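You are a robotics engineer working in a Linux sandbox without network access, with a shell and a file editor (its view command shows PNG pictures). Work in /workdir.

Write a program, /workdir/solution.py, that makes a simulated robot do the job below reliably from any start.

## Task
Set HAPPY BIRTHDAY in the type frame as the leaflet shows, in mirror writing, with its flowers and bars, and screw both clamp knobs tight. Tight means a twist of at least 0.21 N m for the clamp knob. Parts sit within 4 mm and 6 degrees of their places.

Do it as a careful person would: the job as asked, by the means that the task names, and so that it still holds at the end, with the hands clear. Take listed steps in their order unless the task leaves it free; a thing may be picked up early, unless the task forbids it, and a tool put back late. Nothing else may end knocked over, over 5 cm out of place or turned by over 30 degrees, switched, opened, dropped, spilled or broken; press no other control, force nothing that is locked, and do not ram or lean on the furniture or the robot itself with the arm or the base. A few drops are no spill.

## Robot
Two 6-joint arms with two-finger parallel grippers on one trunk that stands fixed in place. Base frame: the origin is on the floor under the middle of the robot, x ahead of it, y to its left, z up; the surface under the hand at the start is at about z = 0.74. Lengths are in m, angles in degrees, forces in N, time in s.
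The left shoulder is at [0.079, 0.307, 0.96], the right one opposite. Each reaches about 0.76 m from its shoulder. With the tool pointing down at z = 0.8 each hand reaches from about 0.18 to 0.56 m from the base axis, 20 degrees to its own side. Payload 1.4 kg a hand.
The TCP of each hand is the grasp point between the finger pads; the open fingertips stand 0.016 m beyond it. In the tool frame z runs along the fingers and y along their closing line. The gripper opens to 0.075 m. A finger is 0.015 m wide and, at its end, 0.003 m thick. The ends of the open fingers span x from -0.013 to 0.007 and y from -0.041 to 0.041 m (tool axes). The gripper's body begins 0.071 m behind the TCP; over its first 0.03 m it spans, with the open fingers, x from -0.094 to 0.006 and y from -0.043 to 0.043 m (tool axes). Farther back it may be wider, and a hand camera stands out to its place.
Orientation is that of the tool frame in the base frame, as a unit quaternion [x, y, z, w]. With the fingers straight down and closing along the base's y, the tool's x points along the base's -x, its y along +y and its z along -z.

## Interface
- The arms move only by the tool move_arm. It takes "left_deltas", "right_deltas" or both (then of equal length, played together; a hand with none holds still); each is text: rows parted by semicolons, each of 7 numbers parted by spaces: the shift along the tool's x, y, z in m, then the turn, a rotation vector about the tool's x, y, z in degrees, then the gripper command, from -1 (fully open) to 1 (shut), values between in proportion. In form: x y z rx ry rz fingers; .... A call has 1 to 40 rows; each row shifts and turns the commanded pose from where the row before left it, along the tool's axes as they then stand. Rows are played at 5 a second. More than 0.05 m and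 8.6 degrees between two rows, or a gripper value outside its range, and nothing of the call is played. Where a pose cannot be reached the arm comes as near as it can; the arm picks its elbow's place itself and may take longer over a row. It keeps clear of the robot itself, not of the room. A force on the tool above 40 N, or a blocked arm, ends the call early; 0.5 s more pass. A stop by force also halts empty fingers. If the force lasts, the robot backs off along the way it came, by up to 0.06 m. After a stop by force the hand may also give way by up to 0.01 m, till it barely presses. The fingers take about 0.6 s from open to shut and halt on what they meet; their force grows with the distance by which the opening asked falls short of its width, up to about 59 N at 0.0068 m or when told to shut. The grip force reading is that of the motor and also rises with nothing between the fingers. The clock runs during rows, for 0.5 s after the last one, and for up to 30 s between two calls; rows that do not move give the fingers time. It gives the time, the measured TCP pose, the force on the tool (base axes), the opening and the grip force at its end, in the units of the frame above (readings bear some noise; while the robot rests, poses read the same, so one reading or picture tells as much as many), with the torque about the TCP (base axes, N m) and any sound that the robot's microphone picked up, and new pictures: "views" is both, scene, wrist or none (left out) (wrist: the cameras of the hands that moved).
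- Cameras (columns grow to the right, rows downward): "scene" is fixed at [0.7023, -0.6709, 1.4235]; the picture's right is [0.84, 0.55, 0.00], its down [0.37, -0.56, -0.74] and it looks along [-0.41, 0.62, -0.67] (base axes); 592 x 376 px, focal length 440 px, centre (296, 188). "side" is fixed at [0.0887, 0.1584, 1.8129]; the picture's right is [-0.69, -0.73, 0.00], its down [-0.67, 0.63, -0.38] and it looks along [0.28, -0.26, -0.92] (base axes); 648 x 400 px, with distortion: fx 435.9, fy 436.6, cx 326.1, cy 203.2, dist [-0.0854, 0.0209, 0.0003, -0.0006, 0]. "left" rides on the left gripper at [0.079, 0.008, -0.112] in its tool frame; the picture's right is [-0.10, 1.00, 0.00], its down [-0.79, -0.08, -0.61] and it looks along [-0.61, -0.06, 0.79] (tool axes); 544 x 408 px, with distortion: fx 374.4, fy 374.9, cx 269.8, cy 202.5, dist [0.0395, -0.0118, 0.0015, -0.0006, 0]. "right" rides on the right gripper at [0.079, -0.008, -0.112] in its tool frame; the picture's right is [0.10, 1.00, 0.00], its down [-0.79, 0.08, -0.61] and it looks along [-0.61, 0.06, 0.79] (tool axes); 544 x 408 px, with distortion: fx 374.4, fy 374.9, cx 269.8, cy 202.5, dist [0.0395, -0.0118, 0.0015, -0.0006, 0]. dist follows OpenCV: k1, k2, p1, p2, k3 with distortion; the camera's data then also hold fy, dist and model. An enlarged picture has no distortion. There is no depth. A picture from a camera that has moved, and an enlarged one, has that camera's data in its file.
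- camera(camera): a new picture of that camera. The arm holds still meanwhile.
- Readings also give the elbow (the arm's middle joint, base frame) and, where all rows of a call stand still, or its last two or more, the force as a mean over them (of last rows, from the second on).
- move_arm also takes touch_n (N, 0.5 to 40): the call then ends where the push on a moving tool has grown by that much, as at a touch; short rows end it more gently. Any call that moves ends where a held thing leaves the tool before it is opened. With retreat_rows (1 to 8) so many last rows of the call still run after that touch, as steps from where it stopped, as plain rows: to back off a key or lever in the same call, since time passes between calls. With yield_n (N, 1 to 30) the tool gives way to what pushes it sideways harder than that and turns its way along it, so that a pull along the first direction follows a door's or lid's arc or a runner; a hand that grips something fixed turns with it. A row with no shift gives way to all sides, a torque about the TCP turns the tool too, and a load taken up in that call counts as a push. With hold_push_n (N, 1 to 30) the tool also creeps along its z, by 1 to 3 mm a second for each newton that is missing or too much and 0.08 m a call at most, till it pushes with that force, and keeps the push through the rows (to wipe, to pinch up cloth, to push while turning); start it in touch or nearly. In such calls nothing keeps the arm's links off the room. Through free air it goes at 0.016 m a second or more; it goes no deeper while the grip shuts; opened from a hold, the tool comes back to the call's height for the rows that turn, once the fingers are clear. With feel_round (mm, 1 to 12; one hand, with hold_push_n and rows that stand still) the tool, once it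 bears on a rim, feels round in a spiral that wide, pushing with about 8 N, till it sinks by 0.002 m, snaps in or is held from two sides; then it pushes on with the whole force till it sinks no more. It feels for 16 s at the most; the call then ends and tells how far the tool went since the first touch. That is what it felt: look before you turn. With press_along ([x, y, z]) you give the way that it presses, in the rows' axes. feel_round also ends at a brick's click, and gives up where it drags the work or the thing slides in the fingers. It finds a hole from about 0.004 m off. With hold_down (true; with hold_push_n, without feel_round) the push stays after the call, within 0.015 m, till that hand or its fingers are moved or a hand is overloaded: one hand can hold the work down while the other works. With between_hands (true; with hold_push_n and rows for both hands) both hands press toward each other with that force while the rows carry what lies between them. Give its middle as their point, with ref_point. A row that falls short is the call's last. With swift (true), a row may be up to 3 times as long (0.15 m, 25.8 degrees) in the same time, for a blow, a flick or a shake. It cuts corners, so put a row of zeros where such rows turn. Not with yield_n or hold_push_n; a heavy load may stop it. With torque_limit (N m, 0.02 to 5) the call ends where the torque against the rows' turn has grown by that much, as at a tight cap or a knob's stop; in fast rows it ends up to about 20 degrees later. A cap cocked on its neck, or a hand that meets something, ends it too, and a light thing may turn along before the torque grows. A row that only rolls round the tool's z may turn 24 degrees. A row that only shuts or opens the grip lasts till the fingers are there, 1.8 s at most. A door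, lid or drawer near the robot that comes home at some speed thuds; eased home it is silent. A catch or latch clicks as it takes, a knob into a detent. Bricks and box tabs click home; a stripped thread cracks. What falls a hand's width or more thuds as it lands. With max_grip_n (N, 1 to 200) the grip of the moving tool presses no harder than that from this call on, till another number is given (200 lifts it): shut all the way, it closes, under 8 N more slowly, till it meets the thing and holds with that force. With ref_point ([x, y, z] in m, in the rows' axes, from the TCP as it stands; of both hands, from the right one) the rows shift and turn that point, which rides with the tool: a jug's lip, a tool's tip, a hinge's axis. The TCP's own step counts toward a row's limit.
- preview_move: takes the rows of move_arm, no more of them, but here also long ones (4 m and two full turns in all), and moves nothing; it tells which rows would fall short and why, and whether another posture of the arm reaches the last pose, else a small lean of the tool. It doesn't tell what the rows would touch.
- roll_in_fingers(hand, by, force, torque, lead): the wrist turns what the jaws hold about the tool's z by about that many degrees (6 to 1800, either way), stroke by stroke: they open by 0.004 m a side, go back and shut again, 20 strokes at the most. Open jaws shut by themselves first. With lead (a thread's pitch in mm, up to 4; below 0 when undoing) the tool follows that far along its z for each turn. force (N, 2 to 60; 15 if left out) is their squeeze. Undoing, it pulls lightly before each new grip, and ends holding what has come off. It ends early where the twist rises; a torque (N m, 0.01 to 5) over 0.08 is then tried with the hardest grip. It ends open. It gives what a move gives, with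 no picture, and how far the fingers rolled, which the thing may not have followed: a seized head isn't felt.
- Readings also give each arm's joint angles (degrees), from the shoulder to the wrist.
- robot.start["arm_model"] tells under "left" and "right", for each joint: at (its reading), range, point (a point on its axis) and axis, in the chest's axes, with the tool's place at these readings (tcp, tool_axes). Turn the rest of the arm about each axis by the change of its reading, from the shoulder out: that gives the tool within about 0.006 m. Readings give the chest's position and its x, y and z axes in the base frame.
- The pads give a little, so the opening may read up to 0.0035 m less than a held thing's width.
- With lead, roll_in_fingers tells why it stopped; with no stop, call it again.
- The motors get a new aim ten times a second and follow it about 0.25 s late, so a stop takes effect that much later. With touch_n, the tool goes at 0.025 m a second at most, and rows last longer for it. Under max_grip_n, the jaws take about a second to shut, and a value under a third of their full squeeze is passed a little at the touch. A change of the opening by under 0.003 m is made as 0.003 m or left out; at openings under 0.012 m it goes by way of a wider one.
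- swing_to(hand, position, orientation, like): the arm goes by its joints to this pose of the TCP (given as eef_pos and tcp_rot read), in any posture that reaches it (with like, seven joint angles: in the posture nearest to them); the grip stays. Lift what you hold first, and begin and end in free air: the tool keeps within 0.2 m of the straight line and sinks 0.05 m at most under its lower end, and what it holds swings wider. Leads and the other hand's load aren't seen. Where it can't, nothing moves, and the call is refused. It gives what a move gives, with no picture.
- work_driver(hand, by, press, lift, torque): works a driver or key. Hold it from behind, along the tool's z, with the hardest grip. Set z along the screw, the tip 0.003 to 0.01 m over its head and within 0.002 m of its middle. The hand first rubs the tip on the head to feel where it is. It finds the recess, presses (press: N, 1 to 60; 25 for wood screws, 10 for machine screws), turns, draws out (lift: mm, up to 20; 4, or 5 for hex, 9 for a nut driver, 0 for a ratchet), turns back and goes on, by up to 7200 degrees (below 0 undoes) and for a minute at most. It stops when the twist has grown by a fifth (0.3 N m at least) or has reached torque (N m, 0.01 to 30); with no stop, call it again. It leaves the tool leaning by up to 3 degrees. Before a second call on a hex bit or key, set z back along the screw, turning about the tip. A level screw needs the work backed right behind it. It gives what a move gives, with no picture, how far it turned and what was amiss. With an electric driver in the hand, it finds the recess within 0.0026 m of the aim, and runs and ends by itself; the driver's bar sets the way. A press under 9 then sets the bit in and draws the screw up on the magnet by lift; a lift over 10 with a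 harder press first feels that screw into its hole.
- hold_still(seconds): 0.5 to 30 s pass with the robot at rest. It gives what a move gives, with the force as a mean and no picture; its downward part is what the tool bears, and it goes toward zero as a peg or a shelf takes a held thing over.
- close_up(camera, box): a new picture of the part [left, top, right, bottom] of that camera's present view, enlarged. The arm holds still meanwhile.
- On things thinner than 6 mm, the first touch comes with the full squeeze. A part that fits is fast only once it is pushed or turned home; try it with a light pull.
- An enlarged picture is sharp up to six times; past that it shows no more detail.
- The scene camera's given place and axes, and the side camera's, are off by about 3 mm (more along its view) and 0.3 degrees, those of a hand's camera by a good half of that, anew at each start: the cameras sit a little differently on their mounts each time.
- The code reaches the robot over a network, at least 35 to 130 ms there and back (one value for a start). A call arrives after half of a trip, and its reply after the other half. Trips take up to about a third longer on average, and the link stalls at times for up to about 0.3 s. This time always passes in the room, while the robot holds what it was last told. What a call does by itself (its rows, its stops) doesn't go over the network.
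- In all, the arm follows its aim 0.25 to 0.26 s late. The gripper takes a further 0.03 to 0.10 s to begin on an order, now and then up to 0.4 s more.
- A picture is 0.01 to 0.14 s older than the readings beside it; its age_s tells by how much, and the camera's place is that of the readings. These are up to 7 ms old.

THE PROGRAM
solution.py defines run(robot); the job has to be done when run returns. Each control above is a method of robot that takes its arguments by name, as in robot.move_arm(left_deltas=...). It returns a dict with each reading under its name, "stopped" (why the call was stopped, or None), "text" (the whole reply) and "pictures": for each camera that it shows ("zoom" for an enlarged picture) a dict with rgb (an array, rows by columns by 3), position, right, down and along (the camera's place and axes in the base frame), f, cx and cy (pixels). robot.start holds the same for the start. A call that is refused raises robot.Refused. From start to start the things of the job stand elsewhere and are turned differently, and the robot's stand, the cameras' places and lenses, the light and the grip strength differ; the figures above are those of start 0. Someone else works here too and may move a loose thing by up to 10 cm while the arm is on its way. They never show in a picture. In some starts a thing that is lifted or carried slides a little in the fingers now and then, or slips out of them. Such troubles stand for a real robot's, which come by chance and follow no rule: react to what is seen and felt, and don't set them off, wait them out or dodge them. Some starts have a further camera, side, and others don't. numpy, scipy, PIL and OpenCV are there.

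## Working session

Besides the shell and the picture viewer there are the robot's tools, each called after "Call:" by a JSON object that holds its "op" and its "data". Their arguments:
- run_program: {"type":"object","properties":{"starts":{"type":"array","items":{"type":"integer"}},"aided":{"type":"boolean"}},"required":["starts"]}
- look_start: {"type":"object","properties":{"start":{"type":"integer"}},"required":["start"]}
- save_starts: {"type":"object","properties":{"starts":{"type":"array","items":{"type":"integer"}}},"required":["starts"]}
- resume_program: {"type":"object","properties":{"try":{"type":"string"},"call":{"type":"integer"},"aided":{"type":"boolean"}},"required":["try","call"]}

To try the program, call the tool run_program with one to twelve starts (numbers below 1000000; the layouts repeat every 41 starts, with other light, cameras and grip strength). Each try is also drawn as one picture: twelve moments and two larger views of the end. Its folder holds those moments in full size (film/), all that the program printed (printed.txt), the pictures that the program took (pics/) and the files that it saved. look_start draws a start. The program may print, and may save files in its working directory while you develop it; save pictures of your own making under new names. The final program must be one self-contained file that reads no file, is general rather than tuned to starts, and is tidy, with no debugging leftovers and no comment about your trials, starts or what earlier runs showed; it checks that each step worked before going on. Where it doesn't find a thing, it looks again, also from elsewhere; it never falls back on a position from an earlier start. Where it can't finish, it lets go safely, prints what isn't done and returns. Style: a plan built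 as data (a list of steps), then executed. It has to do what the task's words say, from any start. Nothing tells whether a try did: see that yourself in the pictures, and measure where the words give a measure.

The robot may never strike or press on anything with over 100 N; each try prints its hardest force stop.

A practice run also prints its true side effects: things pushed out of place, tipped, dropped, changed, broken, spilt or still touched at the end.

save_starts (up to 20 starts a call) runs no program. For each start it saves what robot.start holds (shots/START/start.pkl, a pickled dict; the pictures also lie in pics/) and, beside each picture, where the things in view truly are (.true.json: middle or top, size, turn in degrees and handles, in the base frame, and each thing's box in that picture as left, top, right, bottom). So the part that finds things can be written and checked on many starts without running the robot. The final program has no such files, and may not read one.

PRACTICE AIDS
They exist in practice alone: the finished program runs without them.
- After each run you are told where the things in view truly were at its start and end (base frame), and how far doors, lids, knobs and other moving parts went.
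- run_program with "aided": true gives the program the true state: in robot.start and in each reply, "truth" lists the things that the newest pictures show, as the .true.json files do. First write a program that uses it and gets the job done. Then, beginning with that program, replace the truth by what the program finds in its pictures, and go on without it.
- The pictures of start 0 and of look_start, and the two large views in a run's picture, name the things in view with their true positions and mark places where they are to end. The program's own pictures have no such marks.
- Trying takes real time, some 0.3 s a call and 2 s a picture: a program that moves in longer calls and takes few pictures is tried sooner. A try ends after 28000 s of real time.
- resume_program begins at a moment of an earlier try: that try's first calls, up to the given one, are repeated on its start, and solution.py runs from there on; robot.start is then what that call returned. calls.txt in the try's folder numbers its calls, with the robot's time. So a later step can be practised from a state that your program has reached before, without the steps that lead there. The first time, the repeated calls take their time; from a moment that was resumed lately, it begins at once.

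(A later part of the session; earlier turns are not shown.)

```bash
cd /workdir; cat src/a_geo.py src/b_shapes.py
```

```text
"""Set HAPPY BIRTHDAY in the type frame as the leaflet shows and screw both clamp knobs tight.

The job is a list of steps (PLAN, at the end of the file). Every picture feeds one filter that
holds the places of the things and the errors of the arms; every move is aimed through it.
"""
import itertools
from collections import Counter
from contextlib import suppress
from dataclasses import dataclass

import cv2
import numpy as np
from scipy.spatial import ConvexHull
from scipy.spatial.transform import Rotation

MM, DEG = 1e-3, np.pi / 180
X, Y, Z = np.eye(3)
TABLE = 0.74
WORK_AREA = np.array([[0.12, -0.65], [0.88, 0.70]])


# ---------------------------------------------------------------- poses

def unit(v):
    return v / np.linalg.norm(v, axis=-1, keepdims=True)


def rot(v):
    return cv2.Rodrigues(np.array(v, float))[0]


def rotvec(R):
    return Rotation.from_matrix(R).as_rotvec()


def skew(v):
    return np.array([[0, -v[2], v[1]], [v[2], 0, -v[0]], [-v[1], v[0], 0]])


def pose(R, p=(0, 0, 0)):
    T = np.eye(4)
    T[:3, :3], T[:3, 3] = R, p
    return T


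def shift(p):
    return pose(np.eye(3), p)


def turn(v, about=np.zeros(3)):
    R = rot(v)
    return pose(R, about - R @ about)


def flat(x, y, yaw, z=TABLE):
    return pose(rot(yaw * Z), (x, y, z))


def inv(T):
    return pose(T[:3, :3].T, -T[:3, :3].T @ T[:3, 3])


def apply(T, points):
    return points @ T[:3, :3].T + T[:3, 3]


def nudge(T, d):
    """T shifted by d[:3] and turned by d[3:] about its own origin, in base axes."""
    return pose(rot(d[3:]) @ T[:3, :3], T[:3, 3] + d[:3])


def offset(A, B):
    """The nudge that takes A to B."""
    return np.r_[B[:3, 3] - A[:3, 3], rotvec(B[:3, :3] @ A[:3, :3].T)]


def carry(d):
    """Matrix that takes a nudge over to a point d further on the same body."""
    A = np.eye(6)
    A[:3, 3:] = -skew(d)
    return A


def heading(T):
    return np.arctan2(T[1, 0] - T[0, 1], T[0, 0] + T[1, 1])


def spread(mm, degrees):
    return np.r_[np.ones(3) * mm * MM, np.ones(3) * degrees * DEG]


def grid(*axes):
    return np.stack(np.meshgrid(*axes, indexing='ij'), -1).reshape(-1, len(axes))


# ---------------------------------------------------------------- kinematics

SIDE = {'left': 1, 'right': -1}
LOW = np.array([-148, -88, 2, -88, 2, -118]) * DEG
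HIGH = np.array([173, 118, 175, 88, 178, 118]) * DEG
UPPER_ARM, FOREARM, BEND = 0.264, np.hypot(0.245, 0.06), np.arctan2(0.06, 0.245)


def shoulder(hand):
    return np.array([0.06, 0.3 * SIDE[hand], 0.96])


def chain(hand, q):
    """The tool's pose, and a point on each joint and its axis."""
    s = SIDE[hand]
    points = shoulder(hand) + [[0, 0, 0], [.02, 0, 0], [.02, 0, .264], [-.04, 0, .509], [-.04, 0, .583], [-.04, 0, .583]]
    axes = np.array([-s * Z, Y, Y, Y, -s * X, Y])
    tool = pose(np.array([X, s * Z, -s * Y]).T, points[5] + [0.044, -0.1663 * s, 0])
    M = np.eye(4)
    for j in range(6):
        step = turn(axes[j] * q[j], points[j])
        points[j], axes[j] = apply(M, points[j]), M[:3, :3] @ axes[j]
        M = M @ step
    return M @ tool, points, axes


def fk(hand, q):
    """The tool's pose for joint angles, or a stack of poses for a stack of them."""
    s, (azimuth, lift, elbow, wrist, swivel, roll) = SIDE[hand], np.moveaxis(q, -1, 0)[..., None]
    out, pitch = np.cos(azimuth) * X - s * np.sin(azimuth) * Y, lift + elbow + wrist

    def ray(angle):
        return np.sin(angle) * out + np.cos(angle) * Z

    z, zero = np.sin(swivel) * ray(pitch) - s * np.cos(swivel) * np.cross(Z, out), ray(pitch + np.pi / 2)
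    x = np.cos(roll) * zero - s * np.sin(roll) * np.cross(z, zero)
    p = shoulder(hand) + 0.02 * out + UPPER_ARM * ray(lift) + FOREARM * ray(lift + elbow - BEND) + 0.074 * ray(pitch) + 0.044 * x + 0.1663 * z
    T = np.zeros(z.shape[:-1] + (4, 4))
    T[..., :3, :], T[..., 3, 3] = np.stack([x, np.cross(z, x), z, p], -1), 1
    return T


def jacobian(hand, q):
    T, points, axes = chain(hand, q)
    return np.vstack([np.cross(axes, T[:3, 3] - points).T, axes.T])


def ik(hand, T):
    """Joint angles for a pose or a stack of poses; out of reach, the elbow comes out straight."""
    s, x, z = SIDE[hand], T[..., :3, 0], T[..., :3, 2]
    wrist = T[..., :3, 3] - 0.044 * x - 0.1663 * z - shoulder(hand)
    azimuth = np.arctan2(wrist[..., 1], wrist[..., 0])
    out = np.stack([np.cos(azimuth), np.sin(azimuth), 0 * azimuth], -1)
    pitch = np.arctan2((z * out).sum(-1), z[..., 2]) % (2 * np.pi)
    swivel = np.arccos(np.clip(-s * np.cross(out, z)[..., 2], -1, 1))
    r = (wrist * out).sum(-1) - 0.02 - 0.074 * np.sin(pitch)
    h = wrist[..., 2] - 0.074 * np.cos(pitch)
    elbow = np.arccos(np.clip((r * r + h * h - UPPER_ARM ** 2 - FOREARM ** 2) / (2 * UPPER_ARM * FOREARM), -1, 1))
    lift = np.arctan2(r, h) - np.arctan2(FOREARM * np.sin(elbow), UPPER_ARM + FOREARM * np.cos(elbow))
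    zero = np.cos(pitch)[..., None] * out - np.sin(pitch)[..., None] * Z
    roll = -s * np.arctan2((np.cross(zero, x) * z).sum(-1), (zero * x).sum(-1))
    return np.stack([-s * azimuth, lift, elbow + BEND, pitch - lift - elbow - BEND, swivel, roll], -1)


def strain(q):
    """A cost that grows toward the joint limits and a straight elbow; infinite past them."""
    limit = np.minimum(q - LOW, HIGH - q).min(-1) / DEG
    elbow = (q[..., 2] - BEND) / DEG
    cost = (np.maximum(0, 14 - limit) / 7) ** 2 + (np.maximum(0, 65 - elbow) / 20) ** 2
    return np.where((limit > 5) & (elbow > 16), cost, np.inf)


def weight_torques(hand, q, load):
    T, points, axes = chain(hand, q)
    centres = np.vstack([(points[1:4] + points[2:5]) / 2, apply(T, np.array([[-.044, 0, -.13], [-.03, 0, -.085], [0, 0, .02]]))])
    weights = np.array([11.8, 9.8, 4.4, 3.4, 5.9, load])
    return np.array([np.cross(Z, weights[max(j - 1, 0):] @ (centres[max(j - 1, 0):] - points[j])) @ axes[j] for j in range(6)])


def downward(p, yaw=0.0, lean=0.0):
    """A tool pose with the fingers down, turned by yaw, its tips swung away from its camera by lean."""
    return pose(rot(yaw * Z) @ rot(-lean * Y) @ np.diag([-1.0, 1, -1]), p)


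# ---------------------------------------------------------------- shapes

WARM, INK, ANY, NONE = range(4)
DEPTH, WOOD, RELIEF = 29.9 * MM, 20.4 * MM, 22.7 * MM
WIDTH = dict(zip('*HAPYBIRTDSEN', np.array([27, 22, 24, 19, 23, 20, 12, 21.4, 18, 21, 19.5, 18.5, 23.4]) * MM))
GLYPHS = {
    'H': '-9.7,-12.5 -3.5,-12.5 -3.5,-3.2 3.5,-3.2 3.5,-12.5 9.7,-12.5 9.7,12.5 3.5,12.5 3.5,3.3 -3.5,3.3 -3.5,12.5 -9.7,12.5',
    'A': '-10.8,-12.5 -4.4,-12.5 -3.5,-9.1 3.5,-9.1 4.4,-12.5 10.8,-12.5 3.7,12.5 -3.7,12.5|0,5.5 2.2,-3.3 -2.2,-3.3',
    'P': '-8.2,4 -7.5,-.5 -5.6,-3.2 -2.6,-4.4 2.1,-4.4 2.1,-12.5 8.2,-12.5 8.2,12.5 -2.6,12.5 -5.6,11.3 -7.5,8.6'
         '|2.1,6.6 2.1,1.4 -1,1.4 -2.1,4 -1,6.6',
    'Y': '-3,-12.5 3,-12.5 3,-2.6 10.1,12.5 3.6,12.5 0,4.4 -3.6,12.5 -10.1,12.5 -3,-2.6',
    'B': '-5.5,.6 -8,-2 -8.7,-5.5 -7.7,-9.9 -4.2,-12.5 8.7,-12.5 8.7,12.5 -3.6,12.5 -7.4,10 -8.3,6 -7.6,2.7'
         '|2.7,7 2.7,2.8 -1.4,2.8 -2.2,4.9 -1.4,7|2.7,-2.5 2.7,-6.6 -1.9,-6.6 -2.8,-4.5 -1.9,-2.5',
    'I': '-3.1,-12.5 3.1,-12.5 3.1,12.5 -3.1,12.5',
    'R': '-9.2,-12.5 -2.5,-12.5 .6,-3.6 3.1,-3.6 3.1,-12.5 9.2,-12.5 9.2,12.5 -3.2,12.5 -6.5,11 -8.5,7.6 -8.8,3.5 -7.6,-.1 -5.5,-2.7'
         '|3.1,6.4 3.1,2.3 -1.6,2.3 -2.7,4.3 -1.6,6.4',
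    'T': '-2.6,-12.5 2.6,-12.5 2.6,6 7.7,6 7.7,12.5 -7.7,12.5 -7.7,6 -2.6,6',
    'D': '-9.2,0 -8.6,-5 -6.8,-9.1 -3.7,-11.6 1,-12.5 9.2,-12.5 9.2,12.5 1,12.5 -3.7,11.6 -6.8,9.1 -8.6,5'
         '|3,6.5 3,-6.5 0,-6.4 -2.1,-4.7 -2.8,0 -2.1,4.7 0,6.4',
    'S': '0,12.5 -4,11.8 -7,9.5 -8.3,3.9 -3,3.9 -2,6.4 1,6.7 2.2,5 1,3.9 -5,1.6 -7.4,-1 -8.1,-5 -6.9,-9.5 -4,-11.8 0,-12.5 '
         '3.8,-11.8 6.8,-9.3 7.9,-4.4 2.6,-4.4 1.4,-6.9 -1.6,-6.9 -2.3,-5.1 -.8,-4 5,-2.1 7.7,.6 8.3,4.5 6.9,9.6 4,11.9',
    'E': '8,-12.5 8,12.5 -7.7,12.5 -7.7,6.4 2.2,6.4 2.2,3.1 -6.2,3.1 -6.2,-2.8 2.2,-2.8 2.2,-6.4 -8,-6.4 -8,-12.5',
    'N': '-10.3,-12.5 -4.4,-12.5 4.2,.5 4.2,-12.5 10.3,-12.5 10.3,12.5 4.4,12.5 -4.2,-.5 -4.2,12.5 -10.3,12.5',
}
TWO_WAYS = {'*', 'H', 'I', 'S', 'N', 'bar', 'clamp'}
BAR = np.array([162, 18, 15]) * MM
CLAMP, HANDLE = np.array([162, 23.5, 14.8]) * MM, np.array([23.7, 11.7, 14]) * MM
KNOB_RADIUS, KNOB_HEAD, KNOB_TOP, FLANGE_RADIUS, FLANGE_TOP = np.array([12.5, 12, 22.7, 13.9, 1.5]) * MM
INSIDE = np.array([74.4, 81.9]) * MM
BED, RAIL, RAIL_TOP, POST_TOP, STUD_TOP = np.array([5.7, 12.4, 15.2, 18.9, 31]) * MM
STUDS = np.array([[-55.2, -50], [-55.2, 50]]) * MM
LEAFLET, LEAFLET_LEAN = np.array([0.42, 0.297]), 30 * DEG


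def rectangle(length, width, centre=(0, 0)):
    return np.array([[-1, -1], [1, -1], [1, 1], [-1, 1]]) * [length / 2, width / 2] + centre


def circle(radius, centre=(0, 0), n=16):
    t = np.arange(n) * 2 * np.pi / n
    return np.c_[np.cos(t), np.sin(t)] * radius / np.cos(np.pi / n) + centre


def glyph(kind):
    """Outlines of a block's raised mirror letter, each with the ink on its left."""
    if kind == '*':
        petal = (circle(0.95, n=10) * [3.9, 2.25] + [7.7, 0]) * MM
        return [petal @ rot(k * np.pi / 4 * Z)[:2, :2] for k in range(8)]
    loops = [np.array([p.split(',') for p in text.split()], np.float32) for text in GLYPHS[kind].split('|')]
    return [p[::1 if (cv2.contourArea(p, True) > 0) == (k == 0) else -1].astype(float) * MM for k, p in enumerate(loops)]


def prism(outline, low, high):
    return np.array([[*p, z] for z in (low, high) for p in outline])


def prism_edges(outline, low, high, look, step):
    """Rows of: point, stride, the normals of both faces, and how it looks as an outline and as a crease."""
    rows, crease = [], NONE if look == INK else ANY
    ahead = np.roll(outline, -1, 0) - outline
    outward = unit(np.c_[ahead[:, 1], -ahead[:, 0], 0 * ahead[:, 0]])
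    for i, (a, side, normal) in enumerate(zip(outline, ahead, outward)):
        lines = [([*a, z], [*side, 0], up, crease) for z, up in ((low, -Z), (high, Z))]
        if look != INK:
            lines.append(([*a, low], (high - low) * Z, outward[i - 1], crease if len(outline) == 4 else NONE))
        for start, span, other, inner in lines:
            n = max(1, round(np.linalg.norm(span) / step))
            stride = np.array(span) / n
            rows += [[*(start + stride * (k + 0.5)), *stride, *other, *normal, look, inner] for k in range(n)]
    return np.array(rows)


class Solids:
    """Convex bodies, each as the planes of its faces."""

    def __init__(self, bodies):
        self.bodies = list(bodies)
        self.planes = np.vstack(self.bodies + [np.zeros((0, 4))])
        self.starts = np.cumsum([0] + [len(b) for b in self.bodies])[:-1]

    @staticmethod
    def around(*corner_sets):
        return Solids(np.unique(ConvexHull(c).equations.round(7), axis=0) for c in corner_sets)

    @staticmethod
    def join(many):
        return Solids(b for solids in many for b in solids.bodies)

    def at(self, T):
        M = inv(T)
        return Solids(b @ M for b in self.bodies)

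    def gap(self, points):
        """How far each point is from the nearest body; below zero inside."""
        if not self.bodies:
            return np.ones(len(points))
        return np.maximum.reduceat(points @ self.planes[:, :3].T + self.planes[:, 3], self.starts, 1).min(1)

    def hide(self, points, eye, grow):
        """Which points are hidden from the eye."""
        if not self.bodies:
            return np.zeros(len(points), bool)
        out = points @ self.planes[:, :3].T + self.planes[:, 3] - grow
        rate = (eye - points) @ self.planes[:, :3].T + 1e-12
        enter = np.maximum.reduceat(np.where(rate < 0, -out / rate, 0), self.starts, 1)
        leave = np.minimum.reduceat(np.where(rate > 0, -out / rate, 1), self.starts, 1)
        return (leave > np.maximum(enter, 0)).any(1)


class Shape:
    def __init__(self, prisms, look, step, letter=(), inner=()):
        self.hulls = [prism(*p) for p in (*prisms, *inner)]
        self.letter = [prism(loop, z, z)[:len(loop)] for z in (WOOD, RELIEF) for loop in letter]
        self.solids = Solids.around(*self.hulls)
        self.corners = np.vstack(self.hulls)
        self.radius = np.linalg.norm(self.corners, axis=1).max()
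        self.middle = (self.corners.min(0) + self.corners.max(0)) / 2
        self.edges = np.vstack([prism_edges(*p, look, step) for p in prisms] + [prism_edges(loop, WOOD, RELIEF, INK, step) for loop in letter])


def frame_prisms():
    (x, y), r = INSIDE, RAIL
    parts = [(rectangle(2 * (x + r), 222.4 * MM), 0, BED)]
    for s, stud in zip((-1, 1), STUDS):
        parts += [(rectangle(r, 2 * (y + r), (s * (x + r / 2), 0)), BED, RAIL_TOP),
                  (rectangle(2 * x, r, (0, s * (y + r / 2))), BED, RAIL_TOP),
                  (circle(6.9 * MM, stud, 10), BED, POST_TOP), (circle(2.3 * MM, stud, 6), POST_TOP, STUD_TOP)]
    return parts


SHAPES = {kind: Shape([(rectangle(width, DEPTH), 0, WOOD)], WARM, 3 * MM, glyph(kind)) for kind, width in WIDTH.items()}
SHAPES['bar'] = Shape([(rectangle(*BAR[:2]), 0, BAR[2])], WARM, 4 * MM)
SHAPES['clamp'] = Shape([(rectangle(*CLAMP[:2]), 0, CLAMP[2]), (rectangle(*HANDLE[:2]), CLAMP[2], CLAMP[2] + HANDLE[2])], ANY, 4 * MM)
SHAPES['knob'] = Shape([(circle(FLANGE_RADIUS), 0, FLANGE_TOP), (circle(KNOB_RADIUS), KNOB_HEAD, KNOB_TOP)], WARM, 4 * MM,
                       inner=[(circle(6.5 * MM, n=8), FLANGE_TOP, KNOB_HEAD)])
SHAPES['frame'] = Shape(frame_prisms(), ANY, 8 * MM)
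EASEL = Solids.around(np.array([[x, y, z] for y in (-LEAFLET[0] / 2, LEAFLET[0] / 2) for x, z in
                                ((-0.003, 0), (0.15, 0), (0.15, 0.265))]))


def lying(kind, R):
    """The pose in which a thing, turned by R, touches a level floor, with its middle over the origin."""
    shape = SHAPES[kind]
    return pose(R, -(R @ shape.middle) * [1, 1, 0] - (np.vstack([shape.corners, *shape.letter]) @ R[2]).min() * Z)


def attitudes(kind):
    """The ways in which a thing can lie: how many quarter turns from upright, and the turn."""
    quarters = [0 * X, X, -X, 2 * X] + [Y, -Y] * (kind in WIDTH)
    return [(int(abs(q).sum()) % (2 if kind == 'bar' else 4), rot(q * np.pi / 2)) for q in quarters]


FINGERTIP = 0.016
FINGER = np.array([[x, y, z] for z, back, thick in ((FINGERTIP, -.004, .003), (-.006, -.026, .007), (-.05, -.07, .03))
                   for x in (back, .006) for y in (0, thick)])


def outline_points(corners, step):
    """Points on the edges of a convex body."""
    faces = np.unique(ConvexHull(corners).equations.round(7), axis=0)
    on = (abs(corners @ faces[:, :3].T + faces[:, 3]) < 1e-6).astype(int)
    return np.unique(np.vstack([np.linspace(corners[a], corners[b], int(np.linalg.norm(corners[a] - corners[b]) / step) + 2)
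                                for a, b in np.argwhere(np.triu(on @ on.T, 1) >= 2)]).round(5), axis=0)


FINGER_POINTS = np.vstack([outline_points(FINGER[:8], 5 * MM), outline_points(FINGER[4:], 15 * MM)])
PALM = prism(rectangle(0.09, 0.12, (-0.04, 0)), -0.12, -0.06)
CAMERA_POINTS = outline_points(prism(rectangle(0.028, 0.03, (0.084, 0)), -0.135, -0.102), 0.02)
HAND_POINTS = np.vstack([outline_points(PALM, 0.025), CAMERA_POINTS, prism(circle(0.04, (-0.044, 0), 8), -0.2, -0.14)])


def hand_points(*openings):
    return np.vstack([HAND_POINTS] + [(FINGER_POINTS + Y * w / 2) * [1, s, 1] for w in openings for s in (-1, 1)])


STAND_EDGE, STAND_HEIGHTS = 0.14, (0.8, 0.85)
SHY_POINTS = np.vstack([np.linspace(*ends, 4) for s in (-1, 1) for ends in (
    ([0, .022 * s, .009], [0, .04 * s, -.057]), ([0, .04 * s, -.057], [-.085, .045 * s, -.059]), ([.088, .008 * s, -.126], [0, 0, -.144]))])


def stand_gap(tools):
    """How much nearer to the robot's plate and shoulders the arm would go from each of these tool poses."""
    x, y, z = np.moveaxis(tools[..., :3, :3] @ SHY_POINTS.T + tools[..., :3, 3:], -2, 0)
    ahead, off = x - STAND_EDGE, np.maximum(STAND_HEIGHTS[0] - z, z - STAND_HEIGHTS[1])
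    plate = np.hypot(np.maximum(ahead, 0), np.maximum(off, 0)) + np.minimum(np.maximum(ahead, off), 0)
    return np.minimum(plate, np.hypot(x - 0.06, abs(y) - 0.3) - 0.052).min(-1) - 0.034


def raised(tools, lift):
    """Tool poses lifted; near the robot's plate also drawn away from it, along the fingers' faces."""
    tools = shift(lift * Z) @ tools
    away = unit(np.cross(tools[..., :3, 1], Z) + 1e-9)
    away *= np.sign(away[..., :1])
    tools[..., :3, 3] += away * np.clip((0.025 - stand_gap(tools)) * away[..., 0] * 1.5, 0, min(0.8 * lift, 0.03))[..., None]
    return tools


def hand_camera(side):
    u, _, w = np.linalg.svd([[-.0972 * side, -.787, -.6095], [.9953, -.0768 * side, -.06 * side], [0, -.6125, .7905]])
    return pose(u @ w, [0.0789, 0.008 * side, -0.1125])


HAND_CAMERA = {hand: hand_camera(side) for hand, side in SIDE.items()}
```

```bash
cd /workdir; cat src/c_vision.py
```

```text
# ---------------------------------------------------------------- pictures

class View:
    """A picture without distortion. T is the camera's pose; free marks the pixels that show the room."""

    def __init__(self, picture, hand):
        self.hand, self.rgb, self.f = hand, picture['rgb'], picture['f']
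        self.centre = np.array([picture['cx'], picture['cy']]) - 0.5
        self.size = self.rgb.shape[1::-1]
        self.free = np.ones(self.rgb.shape[:2], np.uint8)
        if picture.get('dist') is not None:
            square = np.array([[self.f, 0, self.centre[0]], [0, self.f, self.centre[1]], [0, 0, 1]])
            lens = square.copy()
            lens[1, 1] = picture['fy']
            maps = cv2.initUndistortRectifyMap(lens, np.array(picture['dist'], float), None, square, self.size, cv2.CV_32FC1)
            self.rgb = cv2.remap(self.rgb, *maps, cv2.INTER_CUBIC, borderMode=cv2.BORDER_REPLICATE)
            self.free = cv2.remap(self.free, *maps, cv2.INTER_NEAREST)
        self.T = self.colour = self.tone = self.things = None

    @property
    def eye(self):
        return self.T[:3, 3]

    def balance(self, grey):
        """Express the colours in terms of the table's."""
        self.colour = cv2.GaussianBlur(self.rgb.astype(np.float32), (0, 0), 0.7) / np.float32(grey)
        self.tone = cv2.transform(self.colour, np.float32([[1, 0, -1], [1 / 3, 1 / 3, 1 / 3]]))

    def pixels(self, points):
        c = apply(inv(self.T), points)
        return self.centre + self.f * c[..., :2] / np.maximum(c[..., 2:], 1e-3)

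    def on_plane(self, pixels, z):
        rays = np.c_[(pixels - self.centre) / self.f, np.ones(len(pixels))] @ self.T[:3, :3].T
        return self.eye + rays * ((z - self.eye[2]) / np.minimum(rays[:, 2], -1e-3))[:, None]

    @staticmethod
    def sample(image, pixels):
        n = pixels.size // 2
        maps = np.resize(np.clip(pixels, -9, 3e4).astype(np.float32), (n // 256 + 1, 256, 2))
        return cv2.remap(image, maps, None, cv2.INTER_LINEAR).reshape(maps.size // 2, -1)[:n].reshape(pixels.shape[:-1] + image.shape[2:])

    def shows(self, points):
        return self.sample(self.free, self.pixels(points)) > 0

    def detail(self, points):
        """Pixels to the millimetre on a level surface at these points, in the worse direction."""
        sight = self.eye - points
        return self.f * MM * sight[..., 2] / (sight ** 2).sum(-1)

    def cover(self, corners):
        cv2.fillConvexPoly(self.free, cv2.convexHull(np.clip(self.pixels(corners), -1e4, 1e4).astype(np.int32)), 0)

    def from_above(self, z, step, least_detail):
        """The plane at height z as a map (rows along x): its points, their colours, and where it is seen."""
        coarse = grid(*[np.arange(a, b, 0.01) for a, b in WORK_AREA.T], [z])
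        coarse = coarse[self.shows(coarse) & (self.detail(coarse) > least_detail)]
        if len(coarse) < 4:
            return None
        xs, ys = [np.arange(a - 0.02, b + 0.02, step) for a, b in zip(coarse.min(0)[:2], coarse.max(0))]
        points = grid(xs, ys, [z]).reshape(len(xs), len(ys), 3)
        pixels = self.pixels(points)
        blur = 0.4 * step / MM * np.median(self.detail(coarse))
        return points, self.sample(cv2.GaussianBlur(self.colour, (0, 0), blur), pixels), self.sample(self.free, pixels) > 0


@dataclass
class Fit:
    """A pose found from edges. For a small nudge d its cost is d.info.d - 2 pull.d.

    shown is the share of the edges that lay in view, and share that of these which were found.
    """
    T: np.ndarray
    info: np.ndarray
    pull: np.ndarray
    shown: float
    share: float
    count: int


LEGIBLE = np.sin(35 * DEG)


def seen_edges(view, shape, T, others):
    """The shape's edge points that the view shows (points, strides, outward directions, looks), and their share."""
    E, eye = shape.edges, apply(inv(T), view.eye)
    sight = unit(eye - E[:, :3])
    a, b = (sight * E[:, 6:9]).sum(1), (sight * E[:, 9:12]).sum(1)
    near = np.minimum(a, b)
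    look = np.where(near <= 0, E[:, 12], np.where(near > 0.15, E[:, 13], NONE))
    look[(look == INK) & (unit(eye - shape.middle)[2] < LEGIBLE)] = NONE
    keep = np.flatnonzero((np.maximum(a, b) > 0) & (look != NONE))
    keep = keep[~shape.solids.hide(E[keep, :3], eye, -0.2 * MM)]
    points = apply(T, E[keep, :3])
    shown = view.shows(points) & ~others.hide(points, view.eye, 1.5 * MM)
    keep = keep[shown]
    return E[keep, :3], E[keep, 3:6], E[keep, 6:9] + E[keep, 9:12], look[keep], shown.mean()


def edge_profiles(view, edges, T, reach):
    """Edge strength across each edge point, the edges' normals, and pixels moved for a nudge of T."""
    R = T[:3, :3]
    arms, strides, outward, look = edges[0] @ R.T, edges[1] @ R.T, edges[2] @ R.T, edges[3][:, None]
    points = arms + T[:3, 3]
    at = view.pixels(points)
    along = view.pixels(points + strides / 2) - view.pixels(points - strides / 2)
    normal = unit(along[:, ::-1] * [1, -1] + 1e-9)
    normal *= np.where(((view.pixels(points + 1e-4 * outward) - at) * normal).sum(1) < 0, -1, 1)[:, None]
    lanes = at[:, None] + np.array([-.3, -.1, .1, .3])[:, None] * along[:, None]
    spots = lanes[:, :, None] + np.arange(-reach - 1, reach + 2)[:, None] * normal[:, None, None]
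    tone, free = view.sample(view.tone, spots).mean(1), view.sample(view.free, spots).min(1)
    warm, light = np.moveaxis(tone[:, 2:] - tone[:, :-2], -1, 0)
    strength = np.where(look == WARM, -3 * warm, np.where(look == INK, light, np.hypot(light, 2 * warm)))
    strength = np.maximum(strength, 0) / np.maximum(tone[..., 1].mean(1, keepdims=True), 0.15) * free[:, 2:] * free[:, :-2]
    c = apply(inv(view.T), points)
    rate = (view.f / c[:, 2:] * np.c_[normal, -(normal * c[:, :2]).sum(1) / c[:, 2]]) @ view.T[:3, :3].T
    return strength, normal, np.c_[rate, np.cross(arms, rate)]


def nearest_peaks(strength, expected, width):
    reach = strength.shape[1] // 2
    a, b, c = strength[:, :-2], strength[:, 1:-1], strength[:, 2:]
    places = np.arange(1 - reach, reach) + 0.5 * (a - c) / np.minimum(a - 2 * b + c, -1e-6)
    trust = ((b >= c) & (b > a) & (a > 0) & (c > 0)) * b / (b + 0.12) * np.exp(-0.5 * ((places - expected[:, None]) / width) ** 2)
    best = np.arange(len(strength)), trust.argmax(1)
    return np.where(trust[best] > 0, places[best], 0), trust[best]


def fit_edges(view, shape, T, doubt, play, others):
    """Slide a shape onto the picture's edges from T, whose covariance is doubt, seeking as far as play."""
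    stiffness, moved = np.linalg.inv(doubt), np.zeros(6)
    first = int(np.clip(2 + play * view.f / np.linalg.norm(apply(T, shape.middle) - view.eye), 5, 24))
    for reach, widths in ((first, (first / 4 + 1, 3, 2)), (6, (2, 1.5)), (4, (1.5, 1.2))):
        edges = seen_edges(view, shape, T, others)
        if len(edges[0]) < 12:
            return None
        strength, normal, J = edge_profiles(view, edges, T, reach)
        expected = np.zeros(len(J))
        if not moved.any():
            slides = grid(*[np.arange(1 - reach, reach)] * 2)
            slides = slides[np.hypot(*slides.T) < reach]
            hits = (strength / (strength + 0.12))[np.arange(len(J)), np.rint(slides @ normal.T).astype(int) + reach]
            expected = normal @ slides[(hits.mean(1) - 0.05 * (slides ** 2).sum(1) / reach ** 2).argmax()]
        for width in widths:
            found, trust = nearest_peaks(strength, expected, width)
            info = J.T @ (J * trust[:, None]) / 2
            d = np.linalg.solve(info + stiffness, J.T @ (trust * found) / 2 - stiffness @ moved)
            expected = J @ d
        T, moved = nudge(T, d), moved + d
    good = (trust > 0.2) & (abs(found - expected) < 1.2)
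    share = min(part.mean() for part in (good, good[edges[3] == INK], good[edges[3] != INK]) if len(part) >= 12)
    return Fit(T, info, J.T @ (trust * (found - expected)) / 2, edges[4], share, good.sum())


# ---------------------------------------------------------------- finding things in a picture

CELL, PATCH, TURNS = 1.25 * MM, 32, 36


def glyph_templates():
    """For each letter and turn: the ink's pattern and the block's top, as flat pictures."""
    patterns, tops = [], []
    for kind, k in itertools.product(WIDTH, range(TURNS)):
        R, pair = rot(2 * np.pi * k / TURNS * Z)[:2, :2], []
        for loops in (glyph(kind), [rectangle(WIDTH[kind], DEPTH)]):
            fine = np.zeros((4 * PATCH, 4 * PATCH), np.float32)
            cv2.fillPoly(fine, [np.rint((p @ R.T)[:, ::-1] / CELL * 4 + 2 * PATCH - 0.5).astype(np.int32) for p in loops], 1)
            pair.append(cv2.GaussianBlur(cv2.resize(fine, (PATCH, PATCH), interpolation=cv2.INTER_AREA), (0, 0), 0.5).ravel())
        ink, top = pair
        pattern = top * ((ink * top).sum() / top.sum() - ink)
        patterns.append(pattern / np.sqrt((pattern ** 2 / np.maximum(top, 1e-6)).sum()))
        tops.append(top)
    return np.array(patterns).T, np.array(tops).T


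PATTERNS, TOPS = glyph_templates()


def summits(image, level, apart):
    best = cv2.dilate(image, np.ones((apart, apart), np.uint8))
    cells = np.argwhere((image == best) & (image > level))
    return cells[np.argsort(-image[tuple(cells.T)])][:40]


def tints(colour):
    """Brightness, and how much of the colour is redness and yellowness."""
    red, green, blue = np.moveaxis(colour, -1, 0)
    light = (red + green + blue) / 3
    return light, (red - green) / (light + 0.1), (green - blue) / (light + 0.1)


def find_small_things(view, wanted):
    """Guesses at blocks and knobs: for each spot, a list of (score, kind, pose), best first."""
    above = view.from_above(TABLE + WOOD + 1.5 * MM, CELL, 0.45)
    if above is None:
        return []
    points, colour, seen = above
    light, red, yellow = tints(colour)
    ink = cv2.GaussianBlur(np.clip(np.minimum(red - yellow, red), 0, 0.25) * seen * (light < 1.1), (0, 0), 5)
    brass = cv2.GaussianBlur(np.clip(yellow - 0.3, 0, 0.3) * seen, (0, 0), 6)
    guesses = []
    for cell in summits(brass, 0.12, 21):
        x, y, _ = view.on_plane(view.pixels(points[tuple(cell)][None]), TABLE + 0.6 * KNOB_TOP)[0]
        if wanted(points[tuple(cell)]):
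            guesses.append([(0.75, 'knob', flat(x, y, 0))])
    slack = 5
    padded = np.pad(np.log(colour[..., 1] + 0.1), PATCH // 2 + slack, 'edge')
    for i, j in summits(ink, 0.03, 13):
        if not wanted(points[i, j]):
            continue
        window = padded[i:i + PATCH + 2 * slack, j:j + PATCH + 2 * slack]
        patches = np.lib.stride_tricks.sliding_window_view(window, (PATCH, PATCH)).reshape(-1, PATCH ** 2)
        scatter = patches ** 2 @ TOPS - (patches @ TOPS) ** 2 / TOPS.sum(0)
        scores = (patches @ PATTERNS / np.sqrt(scatter + 0.01 * TOPS.sum(0))).T.reshape(len(WIDTH), TURNS, 2 * slack + 1, -1)
        options = []
        for kind, table in zip(WIDTH, scores):
            k, a, b = np.unravel_index(table.argmax(), table.shape)
            x, y = points[i, j, :2] + (np.array([a, b]) - slack - 0.5) * CELL
            options.append((table.max(), kind, flat(x, y, 2 * np.pi * k / TURNS)))
        guesses.append(sorted(options, key=lambda option: -option[0]))
    return sorted(guesses, key=lambda options: -options[0][0])


def find_rectangles(view, z, outlines, turns, warm, wanted):
    """Poses at which rectangles of these sizes about one centre best match the edges at height z."""
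    step = 2 * MM
    above = view.from_above(TABLE + z, step, 0.4)
    if above is None:
        return []
    points, colour, seen = above
    light, red, yellow = tints(colour)
    image = 2 * red if warm else np.log(light + 0.1)
    seen = cv2.erode((seen & wanted(points.reshape(-1, 3)).reshape(seen.shape)).astype(np.uint8), np.ones((3, 3)))
    slopes = [cv2.Sobel(image, -1, 1 - axis, axis, scale=0.25) * seen for axis in (1, 0)]
    n, peaks = int(np.hypot(*image.shape)), []
    for yaw in turns:
        R = rot(yaw * Z)[:2, :2]
        origin = np.array(image.shape) / 2 - R @ [n / 2, n / 2]
        warp = np.c_[R[::-1, ::-1], origin[::-1]]
        score = 0
        for axis in (0, 1):
            across = cv2.warpAffine(slopes[0] * np.float32(R[0, axis]) + slopes[1] * np.float32(R[1, axis]), warp, (n, n),
                                    flags=cv2.INTER_LINEAR | cv2.WARP_INVERSE_MAP)
            across = cv2.blur(across, (7, 1) if axis == 0 else (1, 7))
            for size, sign in itertools.product(outlines, (-1, 1)):
                edge = np.maximum(sign * across, 0) if warm else abs(across)
                span = round(size[1 - axis] / step) | 1
                side = cv2.blur(edge / (edge + 0.1), (span, 1) if axis == 0 else (1, span))
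                score = score + np.roll(np.sqrt(size[1 - axis] * (side + 1e-3)), sign * round(size[axis] / 2 / step), axis)
        for cell in summits(score.astype(np.float32), 0.6 * score.max(), 25)[:6]:
            peaks.append((score[tuple(cell)], flat(*(points[0, 0, :2] + (R @ cell + origin) * step), yaw)))
    kept = []
    for _, T in sorted(peaks, key=lambda peak: -peak[0]):
        if len(kept) < 8 and all(np.linalg.norm(T[:3, 3] - K[:3, 3]) > 0.02 for K in kept):
            kept.append(T)
    return kept


def find_leaflet(view, frame):
    """The match and pose of the leaflet's foot, sought behind the frame by its pattern of drawings."""
    spots = grid(np.arange(8, 420, 14), np.arange(36, 297, 14))
    shade = np.zeros(len(spots))
    panels = [(18 + 100 * c, 52 + 88 * r, 102 + 100 * c, 114 + 88 * r, 0.5) for r, c in itertools.product(range(3), range(4))][:9]
    for left, top, right, bottom, dark in panels + [(15, 44, 104, 107, 1), (132, 212, 237, 288, 1), (290, 218, 373, 286, 1)]:
        shade[((spots > (left, top)) & (spots < (right, bottom))).all(1)] = dark
    up = LEAFLET[1] - spots[:, 1] * MM
    sheet = np.c_[up * np.sin(LEAFLET_LEAN), LEAFLET[0] / 2 - spots[:, 0] * MM, 0.006 + up * np.cos(LEAFLET_LEAN)]
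    light = cv2.GaussianBlur(view.tone[..., 1], (0, 0), 5 * MM * view.f / np.linalg.norm(view.eye - frame[:3, 3]))
    best = (0.0, flat(frame[0, 3] + 0.22, frame[1, 3], 0))
    for scale in (1, 0.25):
        centre = best[1]
        slides = grid(np.arange(-8, 9) * 0.01 * scale, np.arange(-12, 13) * 0.012 * scale, [0])
        for yaw in np.arange(-6, 7) * 2.5 * DEG * scale:
            T = nudge(centre, np.r_[0, 0, 0, yaw * Z])
            pixels = view.pixels(apply(T, sheet) + slides[:, None])
            seen = view.sample(view.free, pixels).astype(np.float32)
            a, b = [seen * (v - ((seen * v).sum(1) / (seen.sum(1) + 1))[:, None]) for v in (view.sample(light, pixels), -shade)]
            match = (a * b).sum(1) / np.sqrt((a * a).sum(1) * (b * b).sum(1) + 1e-6) * seen.mean(1) ** 0.3
            if match.max() > best[0]:
                best = (match.max(), shift(slides[match.argmax()]) @ T)
    return best


# ---------------------------------------------------------------- finding a thing that lies anyhow

BARE, IRON, STEEL, MAPLE, INKED, CHERRY, BRASS = range(7)
MATERIAL = {'frame': IRON, 'clamp': STEEL, 'bar': CHERRY, 'knob': BRASS, **dict.fromkeys(WIDTH, MAPLE)}
# For each material: the means and scatters of its log brightness, redness and yellowness.
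COLOURS = np.float32([[0, 0, 0, .22, .012, .015], [-.55, .03, -.03, .45, .02, .035], [-.1, .04, 0, .35, .025, .05],
                      [-.35, .18, .2, .35, .035, .045], [-1, .28, 0, .3, .06, .055], [-.65, .41, .21, .3, .06, .045],
                      [-.65, .31, .54, .45, .08, .1]])


def sketch(view, kind, T):
    """The materials that a thing at T shows: a patch of the picture, and the slices where it lies."""
    shape = SHAPES[kind]
    groups = shape.hulls + shape.letter
    pixels = np.clip(view.pixels(apply(T, np.vstack(groups))), -3e3, 3e3)
    low, high = [np.clip(p, 0, view.size).astype(int) for p in (pixels.min(0), pixels.max(0) + 2)]
    patch = np.zeros((high - low)[::-1], np.uint8)
    groups = np.split(np.rint(4 * (pixels - low)).astype(np.int32), np.cumsum([len(g) for g in groups])[:-1])
    n, half = len(shape.hulls), len(shape.letter) // 2
    layers = [([cv2.convexHull(g)], MATERIAL[kind]) for g in groups[:n]] + [(groups[n:n + half], INKED), (groups[n + half:], INKED)]
    for loops, material in layers[::1 if (view.eye - T[:3, 3]) @ T[:3, 2] > WOOD else -1]:
        if loops and patch.size:
            cv2.fillPoly(patch, loops, material, shift=2)
    return patch, (slice(low[1], high[1]), slice(low[0], high[0]))


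class Witness:
    """A view, and for each pixel and material, how much better that explains its colour than the known things do."""

    def __init__(self, view, things, easel):
        self.view, self.room = view, Solids.join(thing.solids for thing in things)
        light, red, yellow = tints(view.colour)
        misfit = (((np.dstack([np.log(light + 0.05), red, yellow])[:, :, None] - COLOURS[:, :3]) / COLOURS[:, 3:]) ** 2).sum(-1)
        odds = (1 + misfit / 5) ** -4 / COLOURS[:, 3:].prod(1)
        self.chance = odds / odds.sum(-1, keepdims=True)
        expected = np.zeros(light.shape, np.uint8)
        for thing in sorted(things, key=lambda t: (t.kind != 'frame', -np.linalg.norm(t.middle - view.eye))):
            patch, where = sketch(view, thing.kind, thing.T)
            expected[where] = np.where(patch > 0, patch, expected[where])
        self.expected = expected[..., None] == np.arange(len(COLOURS))
        self.easel = easel

    def signs(self, kind, points):
        """How much of the picture round each point has the thing's colours with nothing known to account for them; nan if unseen."""
        view, materials = self.view, [MATERIAL[kind]] + [INKED] * (kind in WIDTH)
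        near = cv2.dilate(self.expected[..., materials].astype(np.uint8), np.ones((5, 5))).reshape(*view.free.shape, -1)
        odd = cv2.GaussianBlur((self.chance[..., materials] * (1 - near)).sum(-1) * view.free, (0, 0), 5 * MM * view.f / (view.eye[2] - TABLE))
        shown = view.shows(points) & (view.detail(points) > 0.5) & ~self.easel.hide(points, view.eye, 0.012)
        return np.where(shown, view.sample(odd, view.pixels(points)), np.nan)

    def gains(self, centre, radius):
        """What each material would gain at each pixel, per unit of area, for a thing of this size about centre."""
        view = self.view
        pixels = grid(*[np.arange(0, n, 2) for n in view.size[::-1]])[:, ::-1]
        points = view.on_plane(pixels, centre[2] + 4 * MM)
        clear = np.linalg.norm(points - centre, axis=1) < 2 * radius + 0.04
        clear[clear] = ~self.room.hide(points[clear], view.eye, -MM) & ~self.easel.hide(points[clear], view.eye, 0)
        clear = cv2.resize(clear.reshape(-1, view.size[0] // 2).astype(np.uint8), view.size) * view.free
        gains = (self.chance - (self.chance * self.expected).sum(-1, keepdims=True)) * clear[..., None] * (np.arange(len(COLOURS)) != BARE)
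        return cv2.GaussianBlur(np.float32(gains * (np.linalg.norm(view.eye - centre) / view.f) ** 2), (0, 0), 0.8)


def climb(score, T, middle, steps):
    """Nudge a pose about its middle by ever smaller steps while that raises its score."""
    best = score(T)
    for size in (1, 0.5, 0.25, 0.12):
        before = -np.inf
        while best > before:
            before = best
            for step in [*steps, *-steps]:
                trial = nudge(T @ shift(middle), size * step) @ shift(-middle)
                best, T = max((best, T), (score(trial), trial), key=lambda entry: entry[0])
    return best, T


def find_pose(witnesses, kind, centre, floor):
    """The pose near centre that best explains the views, and whether the thing lies flat on the floor in it."""
    shape, room = SHAPES[kind], witnesses[-1].room
    room = Solids(body for body in room.bodies if (body @ [*centre, 1]).max() < 2 * shape.radius + 0.02)
    gains, rim = [w.gains(centre, shape.radius) for w in witnesses], np.vstack([shape.edges[::5, :3], shape.middle])

    def score(T):
        points = apply(T, rim)
        sunk = max(0, -room.gap(points).min() - MM, TABLE - points[:, 2].min())
        patches = [(gain, *sketch(w.view, kind, T)) for w, gain in zip(witnesses, gains)]
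        return np.mean([np.take_along_axis(gain[where], patch[..., None], 2).sum() for gain, patch, where in patches]) - 3 * sunk ** 2

    def steps(T, axes):
        along = [[*T[:3, 0] * 0.02, 0, 0, 0]] * int(shape.radius > 0.05)
        return np.vstack([np.diag(spread(4, min(14, 6 * MM / shape.radius / DEG)))[axes], *along])

    def best_of(poses, n):
        return sorted(poses, key=score, reverse=True)[:n]

    yaws = np.arange(0, 360, 8 if shape.radius > 0.05 else 20) * DEG
    starts = [T for _, R in attitudes(kind) for T in best_of([flat(*centre[:2], yaw, floor) @ lying(kind, R) for yaw in yaws], 3)]
    flats = sorted((climb(score, T, shape.middle, steps(T, [0, 1, 5])) for T in starts), key=lambda entry: -entry[0])
    starts = best_of([pose(R, centre - R @ shape.middle) for R in Rotation.random(600, random_state=0).as_matrix()], 8)
    frees = [climb(score, T, shape.middle, steps(T, range(6))) for T in starts + [T for _, T in flats[:3]]]
    T = max(frees, key=lambda entry: entry[0])[1]
    starts = best_of([T @ shift(shape.middle) @ pose(R) @ shift(-shape.middle) for R in Rotation.create_group('O').as_matrix()], 5)
    free, T = max((climb(score, T, shape.middle, steps(T, range(6))) for T in starts), key=lambda entry: entry[0])
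    find_pose.note = [round(s * 1e6) for s, _ in flats[:6]], round(free * 1e6)
    return (flats[0][1], True) if flats[0][0] > 0.93 * free else (T, False)
```

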